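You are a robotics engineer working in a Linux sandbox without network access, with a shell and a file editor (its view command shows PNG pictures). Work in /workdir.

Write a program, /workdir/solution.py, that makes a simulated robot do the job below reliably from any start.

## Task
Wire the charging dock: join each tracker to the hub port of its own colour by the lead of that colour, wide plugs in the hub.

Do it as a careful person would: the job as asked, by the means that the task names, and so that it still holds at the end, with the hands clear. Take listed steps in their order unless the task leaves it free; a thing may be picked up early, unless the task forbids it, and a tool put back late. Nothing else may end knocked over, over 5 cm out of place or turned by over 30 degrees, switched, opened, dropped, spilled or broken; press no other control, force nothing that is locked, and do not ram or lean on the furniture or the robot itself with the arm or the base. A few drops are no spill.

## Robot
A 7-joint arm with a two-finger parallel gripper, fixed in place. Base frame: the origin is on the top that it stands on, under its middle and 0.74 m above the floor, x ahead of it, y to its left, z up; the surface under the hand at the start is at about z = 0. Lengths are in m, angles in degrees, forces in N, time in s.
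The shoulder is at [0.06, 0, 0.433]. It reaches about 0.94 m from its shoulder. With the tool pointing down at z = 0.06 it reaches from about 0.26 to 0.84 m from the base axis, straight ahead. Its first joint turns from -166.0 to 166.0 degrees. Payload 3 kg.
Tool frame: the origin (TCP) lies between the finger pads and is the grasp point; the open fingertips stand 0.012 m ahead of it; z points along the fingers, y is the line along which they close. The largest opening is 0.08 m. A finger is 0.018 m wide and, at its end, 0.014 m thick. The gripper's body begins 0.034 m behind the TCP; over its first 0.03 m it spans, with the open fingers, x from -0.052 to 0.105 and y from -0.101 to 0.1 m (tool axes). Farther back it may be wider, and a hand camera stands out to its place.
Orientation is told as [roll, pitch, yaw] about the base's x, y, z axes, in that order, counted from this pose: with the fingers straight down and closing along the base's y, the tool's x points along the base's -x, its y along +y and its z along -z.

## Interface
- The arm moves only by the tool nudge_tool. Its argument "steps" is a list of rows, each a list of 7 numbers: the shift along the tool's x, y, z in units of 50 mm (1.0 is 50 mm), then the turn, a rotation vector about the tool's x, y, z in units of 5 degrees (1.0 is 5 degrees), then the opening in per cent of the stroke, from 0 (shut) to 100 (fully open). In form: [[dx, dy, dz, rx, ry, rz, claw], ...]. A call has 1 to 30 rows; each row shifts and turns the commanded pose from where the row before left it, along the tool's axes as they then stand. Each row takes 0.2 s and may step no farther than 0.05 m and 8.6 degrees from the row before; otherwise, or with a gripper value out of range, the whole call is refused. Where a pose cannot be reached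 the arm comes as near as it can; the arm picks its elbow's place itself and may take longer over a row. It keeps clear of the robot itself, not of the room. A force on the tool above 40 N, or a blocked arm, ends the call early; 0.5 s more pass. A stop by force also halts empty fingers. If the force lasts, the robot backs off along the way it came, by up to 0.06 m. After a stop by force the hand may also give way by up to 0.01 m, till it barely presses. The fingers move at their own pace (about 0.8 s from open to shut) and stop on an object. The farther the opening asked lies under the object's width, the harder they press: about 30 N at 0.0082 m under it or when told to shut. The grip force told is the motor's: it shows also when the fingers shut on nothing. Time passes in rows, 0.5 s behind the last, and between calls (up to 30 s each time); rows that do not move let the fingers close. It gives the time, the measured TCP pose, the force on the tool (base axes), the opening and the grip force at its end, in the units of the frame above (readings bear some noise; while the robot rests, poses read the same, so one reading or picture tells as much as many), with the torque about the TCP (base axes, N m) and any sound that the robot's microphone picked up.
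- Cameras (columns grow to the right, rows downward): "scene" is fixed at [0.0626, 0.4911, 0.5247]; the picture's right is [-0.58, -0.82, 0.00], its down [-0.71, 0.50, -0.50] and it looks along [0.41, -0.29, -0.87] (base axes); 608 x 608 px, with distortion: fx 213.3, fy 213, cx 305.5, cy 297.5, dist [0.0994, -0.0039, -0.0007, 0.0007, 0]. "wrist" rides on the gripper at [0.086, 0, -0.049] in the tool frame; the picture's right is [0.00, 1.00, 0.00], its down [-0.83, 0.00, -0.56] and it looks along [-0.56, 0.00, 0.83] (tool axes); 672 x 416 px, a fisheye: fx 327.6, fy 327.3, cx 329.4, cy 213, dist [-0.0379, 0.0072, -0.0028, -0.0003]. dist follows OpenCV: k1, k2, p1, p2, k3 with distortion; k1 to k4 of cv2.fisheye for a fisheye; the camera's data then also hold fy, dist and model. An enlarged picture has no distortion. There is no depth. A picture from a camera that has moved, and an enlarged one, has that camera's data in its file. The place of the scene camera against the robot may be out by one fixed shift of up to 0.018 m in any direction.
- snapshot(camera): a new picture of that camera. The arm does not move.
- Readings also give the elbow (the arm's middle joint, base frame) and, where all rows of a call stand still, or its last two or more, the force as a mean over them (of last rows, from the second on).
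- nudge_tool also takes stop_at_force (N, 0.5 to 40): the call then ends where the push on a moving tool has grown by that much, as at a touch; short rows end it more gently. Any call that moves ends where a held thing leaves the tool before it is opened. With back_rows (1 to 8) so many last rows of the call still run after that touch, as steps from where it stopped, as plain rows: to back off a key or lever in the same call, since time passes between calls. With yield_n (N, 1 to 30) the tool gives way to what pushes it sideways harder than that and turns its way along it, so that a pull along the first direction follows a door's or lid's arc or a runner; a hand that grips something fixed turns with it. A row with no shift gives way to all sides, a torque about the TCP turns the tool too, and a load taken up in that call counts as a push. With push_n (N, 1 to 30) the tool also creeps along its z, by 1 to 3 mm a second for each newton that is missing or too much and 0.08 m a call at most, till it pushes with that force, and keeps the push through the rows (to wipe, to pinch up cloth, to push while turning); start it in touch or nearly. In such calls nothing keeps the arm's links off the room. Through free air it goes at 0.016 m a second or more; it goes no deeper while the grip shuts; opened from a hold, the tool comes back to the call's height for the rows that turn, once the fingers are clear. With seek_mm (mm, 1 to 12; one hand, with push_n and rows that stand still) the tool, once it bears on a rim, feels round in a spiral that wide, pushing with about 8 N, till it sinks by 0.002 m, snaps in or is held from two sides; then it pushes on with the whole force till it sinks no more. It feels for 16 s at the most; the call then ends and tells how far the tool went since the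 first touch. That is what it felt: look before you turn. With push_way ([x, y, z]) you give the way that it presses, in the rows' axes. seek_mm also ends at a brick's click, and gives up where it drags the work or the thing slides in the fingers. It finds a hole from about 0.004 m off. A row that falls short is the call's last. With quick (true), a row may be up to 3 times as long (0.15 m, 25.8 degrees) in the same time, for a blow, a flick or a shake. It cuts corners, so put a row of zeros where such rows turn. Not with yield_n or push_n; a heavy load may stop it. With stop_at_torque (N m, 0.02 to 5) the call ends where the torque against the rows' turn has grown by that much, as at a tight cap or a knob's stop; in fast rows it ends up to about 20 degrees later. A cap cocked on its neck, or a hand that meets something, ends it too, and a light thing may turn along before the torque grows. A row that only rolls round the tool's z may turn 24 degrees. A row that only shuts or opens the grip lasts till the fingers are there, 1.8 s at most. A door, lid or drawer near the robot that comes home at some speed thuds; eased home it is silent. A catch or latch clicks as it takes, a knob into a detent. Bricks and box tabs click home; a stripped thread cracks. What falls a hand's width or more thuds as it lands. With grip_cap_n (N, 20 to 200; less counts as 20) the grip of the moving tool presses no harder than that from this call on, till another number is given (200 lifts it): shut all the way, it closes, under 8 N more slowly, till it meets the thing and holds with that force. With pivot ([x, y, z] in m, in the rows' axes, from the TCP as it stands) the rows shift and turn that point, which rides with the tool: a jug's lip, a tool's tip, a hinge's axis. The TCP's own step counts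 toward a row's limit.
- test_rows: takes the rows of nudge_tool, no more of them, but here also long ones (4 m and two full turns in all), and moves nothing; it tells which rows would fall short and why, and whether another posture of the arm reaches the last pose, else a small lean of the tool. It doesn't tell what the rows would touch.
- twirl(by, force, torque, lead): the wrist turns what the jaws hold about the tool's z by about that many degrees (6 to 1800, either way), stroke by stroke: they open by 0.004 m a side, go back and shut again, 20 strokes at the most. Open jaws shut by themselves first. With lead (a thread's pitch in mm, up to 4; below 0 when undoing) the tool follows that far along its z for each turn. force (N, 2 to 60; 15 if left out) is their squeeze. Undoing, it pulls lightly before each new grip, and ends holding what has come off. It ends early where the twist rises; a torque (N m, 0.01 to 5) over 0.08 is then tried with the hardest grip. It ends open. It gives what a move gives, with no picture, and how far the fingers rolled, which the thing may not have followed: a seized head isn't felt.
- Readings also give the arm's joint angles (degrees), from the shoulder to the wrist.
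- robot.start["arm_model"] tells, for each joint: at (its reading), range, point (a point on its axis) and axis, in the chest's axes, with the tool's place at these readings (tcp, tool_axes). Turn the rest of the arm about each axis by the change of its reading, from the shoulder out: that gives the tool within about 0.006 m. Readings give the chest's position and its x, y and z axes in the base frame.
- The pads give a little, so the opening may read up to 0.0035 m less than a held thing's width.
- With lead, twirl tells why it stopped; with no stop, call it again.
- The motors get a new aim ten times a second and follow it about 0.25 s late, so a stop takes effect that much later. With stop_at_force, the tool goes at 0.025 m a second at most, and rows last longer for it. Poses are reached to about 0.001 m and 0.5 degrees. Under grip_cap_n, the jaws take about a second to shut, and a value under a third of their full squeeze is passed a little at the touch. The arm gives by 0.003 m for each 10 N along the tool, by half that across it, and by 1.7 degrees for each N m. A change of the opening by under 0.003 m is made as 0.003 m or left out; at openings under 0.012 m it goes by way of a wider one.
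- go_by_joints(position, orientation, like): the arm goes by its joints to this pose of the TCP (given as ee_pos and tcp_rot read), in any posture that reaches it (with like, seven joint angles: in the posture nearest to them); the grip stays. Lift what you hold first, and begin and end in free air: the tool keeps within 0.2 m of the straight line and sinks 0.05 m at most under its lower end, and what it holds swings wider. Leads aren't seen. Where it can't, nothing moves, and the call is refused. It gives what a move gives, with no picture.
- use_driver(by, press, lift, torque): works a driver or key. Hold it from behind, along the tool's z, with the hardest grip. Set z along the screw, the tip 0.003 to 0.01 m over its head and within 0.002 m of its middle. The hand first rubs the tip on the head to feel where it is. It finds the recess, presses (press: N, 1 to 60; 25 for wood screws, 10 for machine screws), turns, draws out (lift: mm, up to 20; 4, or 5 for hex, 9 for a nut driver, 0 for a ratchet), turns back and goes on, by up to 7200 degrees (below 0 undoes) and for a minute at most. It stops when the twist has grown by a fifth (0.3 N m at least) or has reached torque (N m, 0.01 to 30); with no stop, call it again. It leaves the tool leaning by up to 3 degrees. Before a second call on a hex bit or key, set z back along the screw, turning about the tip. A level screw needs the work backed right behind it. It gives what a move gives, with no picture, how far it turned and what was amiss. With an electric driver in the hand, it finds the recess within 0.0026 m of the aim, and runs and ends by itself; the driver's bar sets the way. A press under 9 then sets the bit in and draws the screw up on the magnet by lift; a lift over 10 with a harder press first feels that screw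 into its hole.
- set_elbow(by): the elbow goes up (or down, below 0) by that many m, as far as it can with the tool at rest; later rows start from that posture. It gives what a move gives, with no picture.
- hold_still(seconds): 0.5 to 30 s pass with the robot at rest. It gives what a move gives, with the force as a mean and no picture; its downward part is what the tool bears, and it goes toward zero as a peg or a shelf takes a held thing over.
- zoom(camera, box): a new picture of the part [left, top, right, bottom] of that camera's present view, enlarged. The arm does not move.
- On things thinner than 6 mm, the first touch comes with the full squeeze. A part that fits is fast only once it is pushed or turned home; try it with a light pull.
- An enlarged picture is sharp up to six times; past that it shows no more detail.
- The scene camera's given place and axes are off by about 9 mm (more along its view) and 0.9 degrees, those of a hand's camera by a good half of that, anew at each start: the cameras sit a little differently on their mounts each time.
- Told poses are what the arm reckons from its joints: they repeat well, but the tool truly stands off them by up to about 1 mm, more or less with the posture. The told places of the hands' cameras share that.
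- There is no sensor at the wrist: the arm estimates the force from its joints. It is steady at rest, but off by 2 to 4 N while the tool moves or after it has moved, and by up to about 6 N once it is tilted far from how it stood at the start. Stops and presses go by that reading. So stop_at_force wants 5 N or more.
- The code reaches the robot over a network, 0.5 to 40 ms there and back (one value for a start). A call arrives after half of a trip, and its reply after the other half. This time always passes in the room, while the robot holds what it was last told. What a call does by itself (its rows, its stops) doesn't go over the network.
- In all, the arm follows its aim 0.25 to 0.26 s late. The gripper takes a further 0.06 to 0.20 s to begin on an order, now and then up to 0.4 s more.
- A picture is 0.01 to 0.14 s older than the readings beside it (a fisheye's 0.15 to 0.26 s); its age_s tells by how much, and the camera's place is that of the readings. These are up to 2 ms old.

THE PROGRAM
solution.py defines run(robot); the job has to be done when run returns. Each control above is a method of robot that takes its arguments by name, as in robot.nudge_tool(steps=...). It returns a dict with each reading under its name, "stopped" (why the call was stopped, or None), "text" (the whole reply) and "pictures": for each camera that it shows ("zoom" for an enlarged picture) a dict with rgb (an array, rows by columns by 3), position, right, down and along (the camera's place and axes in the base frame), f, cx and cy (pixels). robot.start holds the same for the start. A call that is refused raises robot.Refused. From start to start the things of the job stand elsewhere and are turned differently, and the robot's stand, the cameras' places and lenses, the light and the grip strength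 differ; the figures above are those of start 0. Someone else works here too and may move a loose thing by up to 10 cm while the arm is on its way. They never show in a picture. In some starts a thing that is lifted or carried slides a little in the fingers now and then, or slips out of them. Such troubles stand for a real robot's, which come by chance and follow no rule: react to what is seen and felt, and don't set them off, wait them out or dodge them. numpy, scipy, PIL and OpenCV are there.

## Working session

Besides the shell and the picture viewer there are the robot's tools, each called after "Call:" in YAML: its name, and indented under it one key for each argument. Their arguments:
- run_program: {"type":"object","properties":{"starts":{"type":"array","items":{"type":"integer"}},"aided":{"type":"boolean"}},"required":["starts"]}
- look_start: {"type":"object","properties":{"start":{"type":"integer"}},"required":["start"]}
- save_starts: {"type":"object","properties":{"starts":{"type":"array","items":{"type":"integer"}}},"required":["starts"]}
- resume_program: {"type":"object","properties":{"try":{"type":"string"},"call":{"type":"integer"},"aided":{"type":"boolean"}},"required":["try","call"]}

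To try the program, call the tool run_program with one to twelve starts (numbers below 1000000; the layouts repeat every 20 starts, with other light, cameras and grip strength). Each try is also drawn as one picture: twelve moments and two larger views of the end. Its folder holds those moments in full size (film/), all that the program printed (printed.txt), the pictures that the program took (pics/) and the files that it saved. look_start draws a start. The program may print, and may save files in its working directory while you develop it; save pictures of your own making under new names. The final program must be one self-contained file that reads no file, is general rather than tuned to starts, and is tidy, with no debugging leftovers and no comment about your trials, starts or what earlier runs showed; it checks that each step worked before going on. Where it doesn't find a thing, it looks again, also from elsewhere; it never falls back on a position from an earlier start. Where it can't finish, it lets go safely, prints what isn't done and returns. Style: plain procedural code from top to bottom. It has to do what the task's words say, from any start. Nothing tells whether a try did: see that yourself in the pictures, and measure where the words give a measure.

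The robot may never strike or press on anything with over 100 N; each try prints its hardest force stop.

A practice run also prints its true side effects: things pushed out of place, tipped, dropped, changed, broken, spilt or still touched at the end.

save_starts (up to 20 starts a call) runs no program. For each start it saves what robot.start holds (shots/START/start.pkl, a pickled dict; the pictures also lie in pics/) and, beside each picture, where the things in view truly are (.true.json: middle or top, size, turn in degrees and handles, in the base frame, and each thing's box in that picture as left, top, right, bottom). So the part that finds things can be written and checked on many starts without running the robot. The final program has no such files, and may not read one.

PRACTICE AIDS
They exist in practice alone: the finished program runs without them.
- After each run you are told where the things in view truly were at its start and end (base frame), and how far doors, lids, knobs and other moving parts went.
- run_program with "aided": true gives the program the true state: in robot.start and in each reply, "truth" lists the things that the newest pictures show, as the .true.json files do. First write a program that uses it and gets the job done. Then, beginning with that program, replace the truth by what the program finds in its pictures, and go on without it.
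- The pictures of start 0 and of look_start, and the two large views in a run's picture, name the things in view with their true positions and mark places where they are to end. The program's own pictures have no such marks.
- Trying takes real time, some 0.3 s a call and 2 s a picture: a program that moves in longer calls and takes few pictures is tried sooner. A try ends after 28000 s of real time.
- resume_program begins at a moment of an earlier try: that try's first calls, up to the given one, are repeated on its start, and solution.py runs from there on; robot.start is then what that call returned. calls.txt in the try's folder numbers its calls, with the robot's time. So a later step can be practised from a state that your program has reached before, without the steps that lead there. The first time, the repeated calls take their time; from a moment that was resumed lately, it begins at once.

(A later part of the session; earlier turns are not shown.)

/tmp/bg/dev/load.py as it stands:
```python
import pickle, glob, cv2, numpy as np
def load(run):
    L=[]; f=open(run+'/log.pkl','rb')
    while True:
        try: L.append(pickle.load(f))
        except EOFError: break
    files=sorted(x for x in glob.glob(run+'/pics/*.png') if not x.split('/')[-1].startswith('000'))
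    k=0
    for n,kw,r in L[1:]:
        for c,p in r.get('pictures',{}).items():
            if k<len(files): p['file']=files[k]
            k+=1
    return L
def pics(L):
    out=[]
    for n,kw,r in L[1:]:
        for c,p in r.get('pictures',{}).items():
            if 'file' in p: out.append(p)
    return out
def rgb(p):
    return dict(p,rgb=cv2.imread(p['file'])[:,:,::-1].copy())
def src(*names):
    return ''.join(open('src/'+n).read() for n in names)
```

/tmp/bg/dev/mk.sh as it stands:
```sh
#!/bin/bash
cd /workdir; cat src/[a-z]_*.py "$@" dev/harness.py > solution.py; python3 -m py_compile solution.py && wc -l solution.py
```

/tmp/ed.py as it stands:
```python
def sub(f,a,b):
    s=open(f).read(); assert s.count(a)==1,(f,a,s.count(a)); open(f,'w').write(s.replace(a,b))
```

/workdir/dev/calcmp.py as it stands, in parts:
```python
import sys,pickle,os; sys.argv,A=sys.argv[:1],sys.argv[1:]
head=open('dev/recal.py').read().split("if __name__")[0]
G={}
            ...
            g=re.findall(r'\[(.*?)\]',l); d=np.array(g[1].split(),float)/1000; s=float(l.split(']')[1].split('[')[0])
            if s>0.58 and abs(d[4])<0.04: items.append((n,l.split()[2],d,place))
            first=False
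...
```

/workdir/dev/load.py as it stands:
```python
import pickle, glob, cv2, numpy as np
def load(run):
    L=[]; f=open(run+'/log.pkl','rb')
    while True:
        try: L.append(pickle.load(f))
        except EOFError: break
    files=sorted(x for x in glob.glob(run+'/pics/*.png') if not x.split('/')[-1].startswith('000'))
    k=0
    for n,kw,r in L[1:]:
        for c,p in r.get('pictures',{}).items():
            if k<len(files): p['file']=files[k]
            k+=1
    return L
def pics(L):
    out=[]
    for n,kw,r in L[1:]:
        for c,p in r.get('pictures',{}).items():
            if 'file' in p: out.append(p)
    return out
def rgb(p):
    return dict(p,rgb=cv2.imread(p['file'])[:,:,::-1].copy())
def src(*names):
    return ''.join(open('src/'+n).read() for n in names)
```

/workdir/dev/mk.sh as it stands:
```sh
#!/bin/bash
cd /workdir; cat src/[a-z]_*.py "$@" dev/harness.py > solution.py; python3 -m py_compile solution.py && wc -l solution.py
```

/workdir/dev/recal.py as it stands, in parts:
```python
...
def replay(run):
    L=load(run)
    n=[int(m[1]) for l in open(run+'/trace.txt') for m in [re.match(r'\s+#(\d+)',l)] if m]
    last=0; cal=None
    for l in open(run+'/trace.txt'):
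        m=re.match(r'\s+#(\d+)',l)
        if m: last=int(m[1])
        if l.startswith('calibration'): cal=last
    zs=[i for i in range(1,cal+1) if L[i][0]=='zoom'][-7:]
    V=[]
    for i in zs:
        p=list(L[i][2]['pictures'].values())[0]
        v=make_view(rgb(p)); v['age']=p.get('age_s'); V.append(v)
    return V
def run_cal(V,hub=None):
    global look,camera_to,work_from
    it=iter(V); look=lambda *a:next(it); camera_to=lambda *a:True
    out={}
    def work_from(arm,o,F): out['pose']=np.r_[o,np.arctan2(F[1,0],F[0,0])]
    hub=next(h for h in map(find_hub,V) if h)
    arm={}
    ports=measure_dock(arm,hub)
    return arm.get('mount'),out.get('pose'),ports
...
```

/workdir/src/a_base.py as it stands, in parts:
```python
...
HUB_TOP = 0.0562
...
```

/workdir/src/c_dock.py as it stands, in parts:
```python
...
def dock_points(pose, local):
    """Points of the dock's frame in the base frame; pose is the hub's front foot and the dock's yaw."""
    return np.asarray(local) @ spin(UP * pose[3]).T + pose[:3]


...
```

```bash
cd /workdir; python3 - <<'EOF'
import sys; sys.path.insert(0,'/tmp')
from ed import sub
sub('dev/recal.py',"    return V\n","""    g=[re.findall(r'\\[(.*?)\\]',l) for l in open(run+'/trace.txt') if l.startswith('calibration')][-1]; p=np.array(g[1].split(),float)/1000
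    V[0]['hub']=dict(middle=dock_points(p,[0,-0.012,HUB_TOP]),yaw=p[3],order=['green','red','yellow','white','blue'])
    return V
""")
sub('dev/recal.py',"hub=next(h for h in map(find_hub,V) if h)","hub=V[0]['hub']")
sub('dev/calcmp.py',"if s>0.58 and","if len(d)==6 and s>0.58 and")
EOF
R=($(for d in runs/*/pics; do [ -f $d/002_zoom.png ] && dirname $d; done)); export OMP_NUM_THREADS=1; (python3 dev/calcmp.py ${R[@]:0:19} > /tmp/c1.txt 2>&1 & python3 dev/calcmp.py ${R[@]:19} > /tmp/c2.txt 2>&1; wait); cat /tmp/c1.txt /tmp/c2.txt | cut -c1-170
```

```text
runs/034_start181 0
   old  [-3.64 -2.48  1.73 -7.45 -2.12  0.27 -0.3 ] [375.48 270.22   0.12  -0.89] 0.23 [60, 60, 63, 204, 204, 37, 45]
   B    [-3.64 -2.48  1.68 -7.42 -2.12  0.27] [375.48 270.22   0.12  -0.89] 0.23 [60, 60, 63, 204, 204, 37, 45]
   C    [-3.78 -2.07  1.73 -5.25 -1.47  0.43] [375.48 270.21   0.11  -0.97] 0.18 [60, 60, 60, 204, 204, 28, 38]
runs/034_start182 0
   old  [-1.03 -1.04  1.63 -5.51 -3.34 -0.04 13.52] [274.78 270.76  -1.05  -3.27] 0.34 [60, 30, 62, 201, 204, 28, 34]
   B    [-1.04 -1.28  4.01 -6.96 -3.3  -0.04] [274.78 270.78  -1.06  -3.31] 0.35 [60, 31, 63, 201, 204, 28, 34]
   C    [-1.22 -0.77  4.16 -4.08 -2.7   0.58] [274.76 270.75  -1.07  -3.7 ] 0.29 [60, 54, 60, 204, 204, 24, 36]
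runs/034_start190 0
   old  [ -1.02   0.3   12.71   4.09  11.85 -10.24   1.25] [375.65 270.61   0.37   0.05] 0.33 [57, 60, 76, 204, 204, 25, 34]
   B    [ -1.02   0.29  12.93   4.03  11.86 -10.25] [375.65 270.61   0.37   0.05] 0.33 [57, 60, 76, 204, 204, 25, 34]
   C    [ -1.1    1.28  13.08   9.12  12.22 -10.08] [375.67 270.69   0.31   0.08] 0.31 [60, 60, 80, 204, 204, 22, 36]
runs/034_start197 0
   old  [-4.49  0.28 -0.77 -4.02  4.08 14.6   4.39] [375.33 271.39   0.35  -4.21] 0.39 [60, 54, 67, 201, 204, 33, 39]
   B    [-4.47  0.21  0.01 -4.45  4.01 14.58] [375.33 271.39   0.35  -4.19] 0.39 [60, 54, 67, 201, 204, 33, 39]
   C    [-4.64  0.68  0.07 -2.12  4.64 14.93] [375.33 271.38   0.3   -4.28] 0.33 [60, 60, 64, 204, 204, 30, 38]
runs/034_start198 0
   old  [ -1.43  -1.36   1.63 -10.04  -1.76   1.92  13.99] [374.53 271.26  -0.39   0.45] 0.33 [58, 56, 66, 203, 204, 42, 40]
   B    [ -1.45  -1.47   4.07 -10.88  -1.66   1.91] [374.53 271.28  -0.39   0.45] 0.34 [58, 56, 68, 203, 204, 42, 40]
   C    [-1.52 -0.54  4.28 -5.74 -1.42  1.91] [374.53 271.28  -0.4    0.47] 0.26 [60, 60, 64, 204, 204, 32, 36]
runs/034_start199 0
   old  [-8.18  4.04 -6.75  5.02  3.44 -4.41 13.  ] [374.81 270.49   0.1   -0.  ] 0.34 [60, 60, 84, 204, 199, 42, 59]
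   B    [-8.2   3.81 -4.39  3.75  3.52 -4.38] [374.81 270.51   0.09  -0.07] 0.35 [60, 60, 84, 204, 199, 42, 59]
   C    [-8.36  4.35 -4.27  6.63  4.45 -4.19] [374.8  270.51   0.13  -0.24] 0.24 [60, 60, 84, 204, 204, 32, 50]
runs/035_start201 4
   old [  0.67  -0.7   -0.2    1.95  -4.65 -11.9    0.15] [-1.51 -0.55 -1.29  1.88  3.54 -4.14 14.66] [373.99 271.32   0.45  -0.79] 0.35 [60, 60, 73, 204, 204, 48, 40]
   B   [  0.67  -0.71   0.27   0.73  -4.79 -18.73   0.03] [-1.52 -0.77  1.33  0.65  3.63 -4.12] [373.99 271.33   0.45  -0.78] 0.34 [60, 60, 74, 204, 204, 48, 40]
   C   [  0.67  -0.83   0.52   0.67  -5.37 -12.02  -0.03] [-1.33 -0.25  1.49  3.43  2.81 -4.74] [373.99 271.33   0.44  -0.5 ] 0.3 [60, 60, 70, 204, 204, 40, 36]
runs/035_start202 3
   old [  0.59   0.9    0.     0.6   -7.8  -19.6    0.  ] [ -2.7    2.67 -10.16  -1.11   1.56  14.79  10.26] [276.33 271.56  -0.08  -4.44] 0.3 [60, 60, 64, 210, 212, 40, 
   B   [  0.59   0.89   0.05   0.02  -5.   -12.45  -0.24] [-2.69  2.54 -8.22 -1.92  1.51 14.77] [276.33 271.58  -0.09  -4.42] 0.3 [60, 60, 64, 210, 212, 40, 54]
   C   [  0.59   0.97   0.41  -0.22  -5.67 -10.21   0.34] [-2.8   2.77 -8.09 -0.59  1.98 15.08] [276.34 271.58  -0.08  -4.54] 0.23 [60, 60, 60, 206, 208, 28, 44]
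runs/035_start205 8
   old [  0.64  -0.1   -0.3    1.3   -4.9  -13.1   -0.1 ] [ -2.26   2.21 -12.1  -10.03  -6.94  -2.49  23.8 ] [375.25 271.59   0.61   0.09] 0.3 [73, 60, 61, 207, 208, 48, 
   B   [  0.64  -0.04   0.46  -0.62  -6.34 -19.95  -0.01] [ -2.34   2.02  -7.65 -11.4   -6.79  -2.54] [375.28 271.63   0.6    0.08] 0.33 [80, 60, 64, 207, 208, 47, 59]
   C   [  0.64   0.01   0.87  -0.75  -6.09 -14.74   0.09] [-2.4   2.58 -7.4  -8.45 -6.69 -2.55] [375.32 271.59   0.53   0.1 ] 0.24 [76, 60, 60, 200, 204, 38, 50]
runs/035_start213 5
   old [ 0.64 -0.4   0.9   0.   -8.8  -9.4   0.  ] [-5.24  2.94 -1.48 -2.31  8.27  9.17  6.96] [375.45 271.46  -0.25   0.14] 0.28 [60, 60, 73, 204, 204, 48, 45]
   B   [  0.63  -0.4    0.96  -0.5  -10.06 -10.02   0.22] [-5.24  2.86 -0.23 -2.81  8.34  9.17] [375.44 271.47  -0.26   0.13] 0.28 [60, 60, 73, 204, 204, 48, 45]
   C   [ 0.64 -0.45  1.16 -0.74 -7.86 -8.34  0.07] [-5.16  3.35 -0.09  0.01  7.89  8.95] [375.46 271.44  -0.25   0.22] 0.2 [60, 60, 68, 204, 204, 40, 38]
runs/035_start214 3
   old [  0.71  -0.2   -1.5   -0.5   -0.9  -17.9   -0.4 ] [-3.42 -1.34  2.49 -2.58  8.73 -0.48 12.2 ] [374.64 269.77   1.2   -0.5 ] 0.31 [55, 35, 73, 204, 204, 40, 39]
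   B   [  0.71  -0.17  -1.31  -1.4   -1.04 -19.53  -0.04] [-3.42 -1.51  4.59 -3.7   8.84 -0.43] [374.64 269.79   1.19  -0.53] 0.33 [55, 35, 73, 204, 204, 40, 39]
   C   [  0.71  -0.18  -0.91  -1.54  -1.01 -16.11   0.16] [-3.48 -0.85  4.78 -0.4   9.27 -0.31] [374.53 269.85   1.15  -0.56] 0.3 [60, 54, 74, 204, 204, 28, 36]
runs/035_start216 3
   old [  0.6   2.1  -0.4   3.4  -1.4 -25.6   0.1] [  0.4    4.32  -9.71 -17.71  11.54   4.38  37.33] [375.54 270.45  -0.21  -1.07] 0.43 [47, 60, 54, 204, 201, 42, 40]
   B   [  0.59   2.09   0.64   0.44  -1.99 -32.29   0.53] [  0.42   4.02  -2.98 -20.33  11.9    4.31] [375.53 270.51  -0.23  -0.86] 0.41 [48, 60, 54, 204, 202, 41, 40]
   C   [  0.6    2.03   1.01   0.33  -2.35 -25.11  -0.4 ] [  0.6    5.19  -2.74 -12.55  10.57   4.31] [375.66 270.2   -0.22  -1.13] 0.27 [42, 60, 60, 204, 202, 40, 36]
runs/035_start217 3
   old [ 0.64  0.1   0.9   0.4   1.9  -4.4  -0.1 ] [ -6.13   3.59   0.45 -11.28  -0.88  -1.22   6.51] [374.36 271.24  -0.08  -0.98] 0.34 [53, 30, 67, 202, 204, 27, 48]
   B   [  0.62   0.1    0.93  -0.16   1.76 -22.26  -0.08] [ -6.12   3.51   1.58 -11.88  -0.96  -1.24] [374.37 271.25  -0.09  -1.  ] 0.34 [53, 30, 67, 202, 204, 27, 48]
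   C   [  0.59   0.07   1.28  -0.33   1.86 -21.08   0.32] [ -6.06   3.72   1.63 -10.93  -1.37  -1.11] [374.37 271.28  -0.09  -1.05] 0.21 [60, 30, 62, 196, 204, 20, 38]
runs/035_start219 3
   old [ 0.62  0.1  -0.3   1.   -8.8  33.   -0.2 ] [ 1.38  5.81 -5.25  3.93 -5.24  2.14 10.65] [374.55 271.5   -0.14  -1.44] 0.26 [60, 60, 60, 208, 206, 49, 47]
   B   [ 0.62  0.12 -0.39  0.54 -9.21 31.88 -0.58] [ 1.36  5.63 -3.32  2.94 -5.19  2.14] [374.55 271.52  -0.15  -1.46] 0.26 [60, 60, 61, 208, 206, 49, 46]
   C   [ 0.65  0.12 -0.76  1.41 -8.44 53.22 -0.21] [ 1.37  5.68 -3.24  3.33 -5.24  2.09] [374.56 271.52  -0.16  -1.4 ] 0.17 [60, 60, 60, 204, 204, 40, 38]
runs/035_start233 5
   old [ 0.67  0.3   0.4   0.   11.2  -9.1  -0.1 ] [ -3.73  -1.11 -17.7    6.92  -2.49  -5.51   6.32] [375.68 270.69   0.3   -1.78] 0.28 [60, 60, 79, 208, 215, 50, 63]
   B   [  0.66   0.3    0.12  -0.65  10.13 -12.32   0.13] [ -3.73  -1.22 -16.47   6.4   -2.53  -5.51] [375.68 270.7    0.3   -1.77] 0.28 [60, 60, 79, 209, 215, 50, 63]
   C   [ 0.66  0.35  0.7  -0.79 10.57 -4.8   0.17] [ -3.86  -0.78 -16.35   8.46  -1.76  -5.5 ] [375.65 270.72   0.27  -1.8 ] 0.23 [60, 60, 78, 204, 214, 44, 54]
runs/035_start237 6
   old [  0.61   0.    -1.3    2.1    3.3  -24.7   -0.2 ] [ 1.28 -2.1  -0.99  3.54  1.1  -4.22 20.36] [374.02 271.19   1.    -1.88] 0.42 [60, 60, 66, 204, 201, 42, 39]
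   B   [  0.61  -0.04  -0.92   0.51   3.77 -30.08  -0.05] [ 1.37 -2.44  2.63  1.75  0.78 -4.18] [374.   271.19   1.    -2.01] 0.41 [60, 60, 69, 204, 199, 46, 39]
   C   [  0.61   0.06  -0.39   0.22   5.57 -24.28  -0.1 ] [ 1.17 -1.77  2.82  5.31  1.55 -4.25] [374.05 271.19   0.97  -1.78] 0.39 [60, 60, 64, 204, 204, 38, 36]
runs/038_start244 7
   old [  0.69  -0.5   -0.9    0.8  -12.3   13.4   -0.3 ] [  2.1    1.44  -6.26   0.46 -10.79  -5.98  10.42] [374.79 271.09   0.58  -2.18] 0.34 [60, 60, 63, 208, 208, 21,
   B   [  0.69  -0.48  -0.61  -0.05 -13.36   6.17  -0.2 ] [  2.06   1.29  -4.34  -0.37 -10.71  -6.  ] [374.79 271.1    0.58  -2.16] 0.34 [60, 60, 63, 208, 208, 21, 52]
   C   [  0.69  -0.55  -0.43  -0.31 -12.17  19.85   0.03] [  2.13   2.16  -4.08   4.32 -10.83  -6.76] [374.79 271.1    0.57  -1.66] 0.25 [60, 60, 60, 204, 204, 30, 40]
runs/038_start247 3
   old [  0.6   0.    0.5  -0.7   9.2 -26.2   0. ] [-7.08  3.94 -4.8  -1.17  8.76  8.93  3.58] [375.05 270.36   0.42  -1.95] 0.32 [60, 60, 75, 205, 208, 48, 51]
   B   [  0.6   -0.     0.56  -1.16  12.   -31.4    0.03] [-7.08  3.89 -4.15 -1.43  8.73  8.91] [375.05 270.36   0.42  -1.94] 0.32 [60, 60, 76, 205, 208, 48, 51]
   C   [  0.6    0.01   0.62  -1.28  12.04 -29.54  -0.14] [-7.1   4.01 -3.99 -0.61  8.83  8.93] [375.07 270.33   0.38  -1.98] 0.23 [60, 60, 70, 204, 204, 40, 40]
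runs/038_start249 4
   old [ 0.67 -0.45 -1.4   1.4  -4.65 -6.7   0.2 ] [ 0.23 -3.26 -4.17 -9.   -0.73 10.07 16.07] [273.86 220.06   0.44  -0.47] 0.35 [60, 60, 60, 204, 208, 36, 40]
   B   [  0.67  -0.44  -0.9   -0.07  -2.04 -11.87   0.03] [ 0.21 -3.38 -1.23 -9.86 -0.68 10.1 ] [273.87 220.07   0.44  -0.49] 0.35 [60, 60, 60, 204, 208, 36, 40]
   C   [ 0.67 -0.35 -0.44 -0.16 -2.87 -3.73  0.18] [ 0.1  -2.73 -1.13 -6.57 -0.3  10.43] [273.88 220.1    0.44  -0.66] 0.23 [60, 60, 60, 204, 204, 26, 36]
runs/038_start250 1
   old [  0.64   1.1   -0.4    1.6   -0.7  -17.3    1.  ] [ -4.16   2.31 -20.92  -8.05   4.47   5.65  13.65] [376.52 272.    -1.12   0.08] 0.24 [60, 60, 31, 209, 215, 55,
   B   [  0.64   1.08  -0.24   0.69  -0.73 -17.15  -0.51] [ -4.11   2.03 -18.33  -9.64   4.36   5.63] [376.51 272.02  -1.14   0.08] 0.25 [60, 60, 33, 210, 215, 56, 60]
   C   [  0.64   1.06   0.42   0.46  -2.17 -13.35   0.5 ] [ -4.04   3.12 -18.12  -4.47   4.01   5.65] [376.51 272.09  -1.14   0.1 ] 0.17 [60, 60, 30, 204, 214, 50, 52]
runs/038_start252 7
   old [  0.63  -0.1    0.     1.    -0.9  -14.     0.  ] [-3.95 -2.65 -7.12 -4.   -6.16  1.15 15.95] [374.03 270.97  -0.11  -2.61] 0.39 [60, 60, 66, 204, 210, 47, 49]
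   B   [  0.62  -0.1    0.42  -0.24  -1.05 -17.01  -0.18] [-3.94 -2.77 -4.19 -4.8  -6.3   1.12] [374.02 270.98  -0.11  -2.66] 0.39 [60, 60, 68, 204, 210, 47, 49]
   C   [  0.63  -0.15   0.98  -0.56  -2.14 -15.44  -0.05] [-3.8  -1.82 -4.02  0.18 -7.2   1.24] [374.06 270.98  -0.12  -2.77] 0.31 [60, 60, 64, 204, 206, 38, 40]
runs/038_start253 5
   old [ 0.67  1.    0.5  -0.2   1.2  -3.3   0.1 ] [ 1.63  0.33  6.41 -2.51  0.01 -0.7   1.15] [375.8  270.96   0.66  -1.29] 0.24 [60, 60, 39, 204, 204, 46, 36]
   B   [ 0.67  1.01  0.25  0.   -0.77 -7.13 -0.07] [ 1.63  0.32  6.61 -2.56  0.04 -0.69] [375.79 270.96   0.66  -1.3 ] 0.24 [60, 60, 39, 204, 204, 46, 36]
   C   [  0.67   1.07   0.45  -0.34  -0.87 -11.3   -0.02] [ 1.5   0.39  6.7  -0.91  0.95 -0.45] [375.67 270.73   0.68  -1.51] 0.24 [60, 60, 54, 204, 204, 38, 36]
runs/038_start254 6
   old [  0.65   0.5   -1.2    1.2    2.2  -14.3    0.1 ] [  1.18   1.5  -13.03  -4.23   8.51  -1.64  11.11] [374.75 271.79  -0.43   1.77] 0.46 [60, 60, 54, 210, 215, 63,
   B   [  0.65   0.52  -1.08   0.25   2.55 -18.69  -0.11] [  1.17   1.36 -10.91  -5.08   8.65  -1.63] [374.75 271.81  -0.44   1.74] 0.46 [60, 60, 54, 210, 215, 63, 44]
   C   [ 0.65  0.64 -0.66  0.09  1.63 -9.84  0.16] [  0.93   1.91 -10.77  -1.98   9.86  -1.2 ] [374.68 271.75  -0.4    1.56] 0.4 [60, 60, 60, 206, 214, 58, 38]
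runs/038_start255 2
   old [ 0.62 -0.5  -1.    0.65 -7.   15.7  -0.35] [-0.58 -1.35 -6.54  3.54 -2.79 -4.04 10.84] [324.32 270.41   0.14  -0.74] 0.3 [60, 50, 64, 204, 210, 39, 50]
   B   [ 0.62 -0.52 -0.83 -0.19 -5.29 16.49  0.04] [-0.57 -1.5  -4.56  2.67 -2.88 -4.06] [324.32 270.43   0.13  -0.75] 0.3 [60, 50, 64, 204, 210, 39, 50]
   C   [ 0.62 -0.51 -0.72 -0.26 -5.95 15.37 -0.05] [-0.54 -1.12 -4.38  4.65 -3.18 -3.69] [324.35 270.43   0.09  -0.91] 0.27 [60, 60, 62, 204, 202, 26, 38]
runs/041_start256 3
   old [  0.68   0.7   -0.8    0.7  -18.8  -24.5   -0.1 ] [-0.15  1.74 -4.43  2.85 10.79 -6.86  8.17] [375.2  270.01  -0.66   0.33] 0.26 [60, 60, 66, 204, 209, 49, 40]
   B   [  0.68   0.67  -0.43  -0.14 -18.43 -29.87  -0.21] [-0.12  1.66 -2.92  2.36 10.76 -6.91] [375.2  270.03  -0.66   0.34] 0.27 [60, 60, 67, 204, 209, 49, 40]
   C   [  0.68   0.58  -0.24  -0.15 -18.37 -24.71   0.38] [ 0.07  2.17 -2.8   5.26  9.8  -6.94] [375.23 269.99  -0.66   0.38] 0.23 [60, 60, 62, 204, 204, 42, 36]
runs/041_start257 5
   old [  0.64   0.1   -1.2    0.3    1.7  -25.3    0.  ] [ -0.45  -0.61 -14.33  -8.42  -8.34  -1.82   0.78] [375.11 269.22   0.27  -3.48] 0.32 [60, 31, 60, 208, 214, 49,
   B   [  0.64  -0.    -1.15  -0.4    2.13 -29.18   0.07] [ -0.45  -0.62 -14.18  -8.49  -8.35  -1.82] [375.11 269.22   0.27  -3.47] 0.32 [60, 31, 60, 208, 214, 49, 60]
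   C   [  0.64   0.22  -0.6   -0.03   1.59 -26.    -0.27] [ -0.58   0.23 -14.06  -4.46  -7.95  -1.58] [375.1  269.26   0.26  -3.59] 0.25 [60, 52, 60, 206, 212, 44, 52]
runs/041_start260 5
   old [ 0.66  0.4   0.2  -0.6   4.4  -2.6   0.1 ] [ 1.4   4.36 13.07 -8.33  6.13  2.81 -5.54] [275.08 270.65  -0.03  -2.9 ] 0.35 [60, 57, 60, 204, 204, 20, 33]
   B   [ 0.66  0.41  0.13 -0.21  4.57 -1.11 -0.15] [ 1.4   4.46 12.18 -7.69  6.1   2.82] [275.09 270.65  -0.03  -2.92] 0.34 [60, 57, 60, 204, 204, 20, 33]
   C   [ 0.66  0.39  0.44 -0.35  5.25  0.71  0.09] [ 1.44  5.01 12.33 -4.51  5.79  2.66] [275.09 270.64  -0.07  -2.78] 0.27 [60, 60, 60, 204, 204, 24, 36]
runs/041_start264 6
   old [  0.69   0.8   -0.5    3.5   -2.2  -20.3    0.  ] [-7.07  6.03 -6.06 -2.58  2.74 17.26 43.97] [375.85 271.64  -0.01   0.12] 0.51 [117, 57, 30, 179, 195, 41, 44]
   B   [  0.69   1.27   0.22  -0.14  -6.44 -32.63  -0.19] [-7.93  5.09  1.87 -7.3   7.02 17.76] [375.89 271.58  -0.01  -0.06] 0.53 [127, 54, 36, 181, 193, 40, 39]
   C   [  0.69   0.46   1.39  -0.31  -2.66 -17.73  -0.04] [-6.72  7.13  2.05  2.91  2.84 18.02] [375.51 271.71  -0.08   0.3 ] 0.4 [132, 60, 40, 178, 202, 32, 32]
runs/041_start265 3
   old [ 0.61 -0.6   0.6  -0.9   6.8  -4.8   0.1 ] [ 0.64 -6.38  2.77 -0.53  1.57  6.16  0.9 ] [374.21 272.29   0.2   -0.46] 0.29 [60, 60, 73, 204, 205, 36, 37]
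   B   [ 0.6  -0.59  0.89 -0.82  1.85 -2.76  0.08] [ 0.64 -6.4   2.93 -0.68  1.57  6.15] [374.21 272.3    0.2   -0.47] 0.29 [60, 60, 73, 204, 205, 36, 37]
   C   [ 0.6  -0.56  1.13 -0.93  5.26 -3.33  0.57] [ 0.65 -6.15  2.96  0.81  1.54  6.21] [374.21 272.28   0.22  -0.56] 0.26 [60, 60, 64, 204, 204, 40, 36]
runs/041_start274 6
   old [  0.63   0.9   -0.3    0.7   20.6  -14.3    0.3 ] [  0.76  -0.22   5.65  -3.49 -11.8    1.56   8.14] [375.09 271.56  -0.55   1.19] 0.33 [60, 60, 59, 204, 204, 38,
   B   [  0.64   0.94   0.08   0.16  17.41 -28.87   0.11] [  0.72  -0.33   7.06  -4.16 -11.67   1.55] [375.08 271.57  -0.55   1.2 ] 0.33 [60, 60, 60, 204, 204, 38, 40]
   C   [  0.64   0.88   0.39  -0.01  18.9  -14.83   0.01] [  0.71   0.35   7.23  -0.3  -11.51   1.23] [375.08 271.56  -0.58   1.42] 0.26 [60, 60, 60, 204, 204, 28, 36]
runs/041_start276 4
   old [  0.64   0.25  -0.95   2.25  -0.95 -27.85  -0.45] [-0.22  2.07  0.86  6.34  6.5   3.4  18.74] [374.97 270.7   -0.17  -2.82] 0.34 [60, 60, 64, 204, 204, 34, 36]
   B   [  0.64   0.23  -0.57   0.62  -3.67 -31.54   0.35] [-0.21  1.86  4.16  5.18  6.58  3.34] [374.97 270.72  -0.18  -2.72] 0.35 [60, 60, 64, 204, 204, 33, 36]
   C   [  0.63   0.18  -0.08   0.56   1.61 -27.65  -0.28] [-0.19  2.7   4.29  9.42  6.28  3.37] [375.01 270.77  -0.21  -2.97] 0.25 [60, 60, 62, 204, 204, 38, 36]
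runs/041_start277 4
   old [ 0.64 -0.9   0.6   0.5  -4.75 -3.4  -0.1 ] [-4.03  1.87 -1.84 13.25 -5.88 -0.55  7.84] [374.4  271.07   1.27  -3.99] 0.35 [56, 60, 89, 204, 201, 42, 52]
   B   [ 0.64 -0.94  0.66 -0.08 -4.41 -6.15 -0.02] [-3.99  1.76 -0.44 12.7  -5.94 -0.57] [374.37 271.07   1.27  -4.05] 0.35 [55, 60, 91, 204, 199, 42, 52]
   C   [ 0.64 -0.91  0.74 -0.27 -3.94 -6.32  0.01] [-4.02  1.8  -0.23 12.89 -6.07 -0.84] [374.44 271.06   1.16  -3.7 ] 0.28 [60, 60, 84, 200, 204, 32, 40]
runs/041_start284 4
   old [  0.67  -0.2   -0.6    0.    -7.65 -15.1   -0.1 ] [-4.38 -1.44  2.17  3.46  2.04  4.71  6.27] [374.72 270.01   0.06   0.3 ] 0.28 [60, 30, 79, 204, 204, 24, 40]
   B   [  0.66  -0.15  -0.55  -0.37  -7.08 -14.39  -0.02] [-4.4  -1.54  3.27  2.9   2.15  4.76] [374.72 270.01   0.06   0.24] 0.29 [60, 30, 79, 204, 204, 23, 40]
   C   [  0.67  -0.07  -0.28  -0.53  -9.69 -10.03   0.04] [-4.45 -1.    3.4   5.88  2.34  5.03] [374.69 270.02   0.09   0.06] 0.23 [60, 46, 74, 204, 204, 22, 36]
```

```bash
cd /workdir; cp -r src dev/src_042; dev/mk.sh; df -h . | tail -1
```

```text
1850 solution.py
/dev/vda        252G  4.8G   77G   6% /
```

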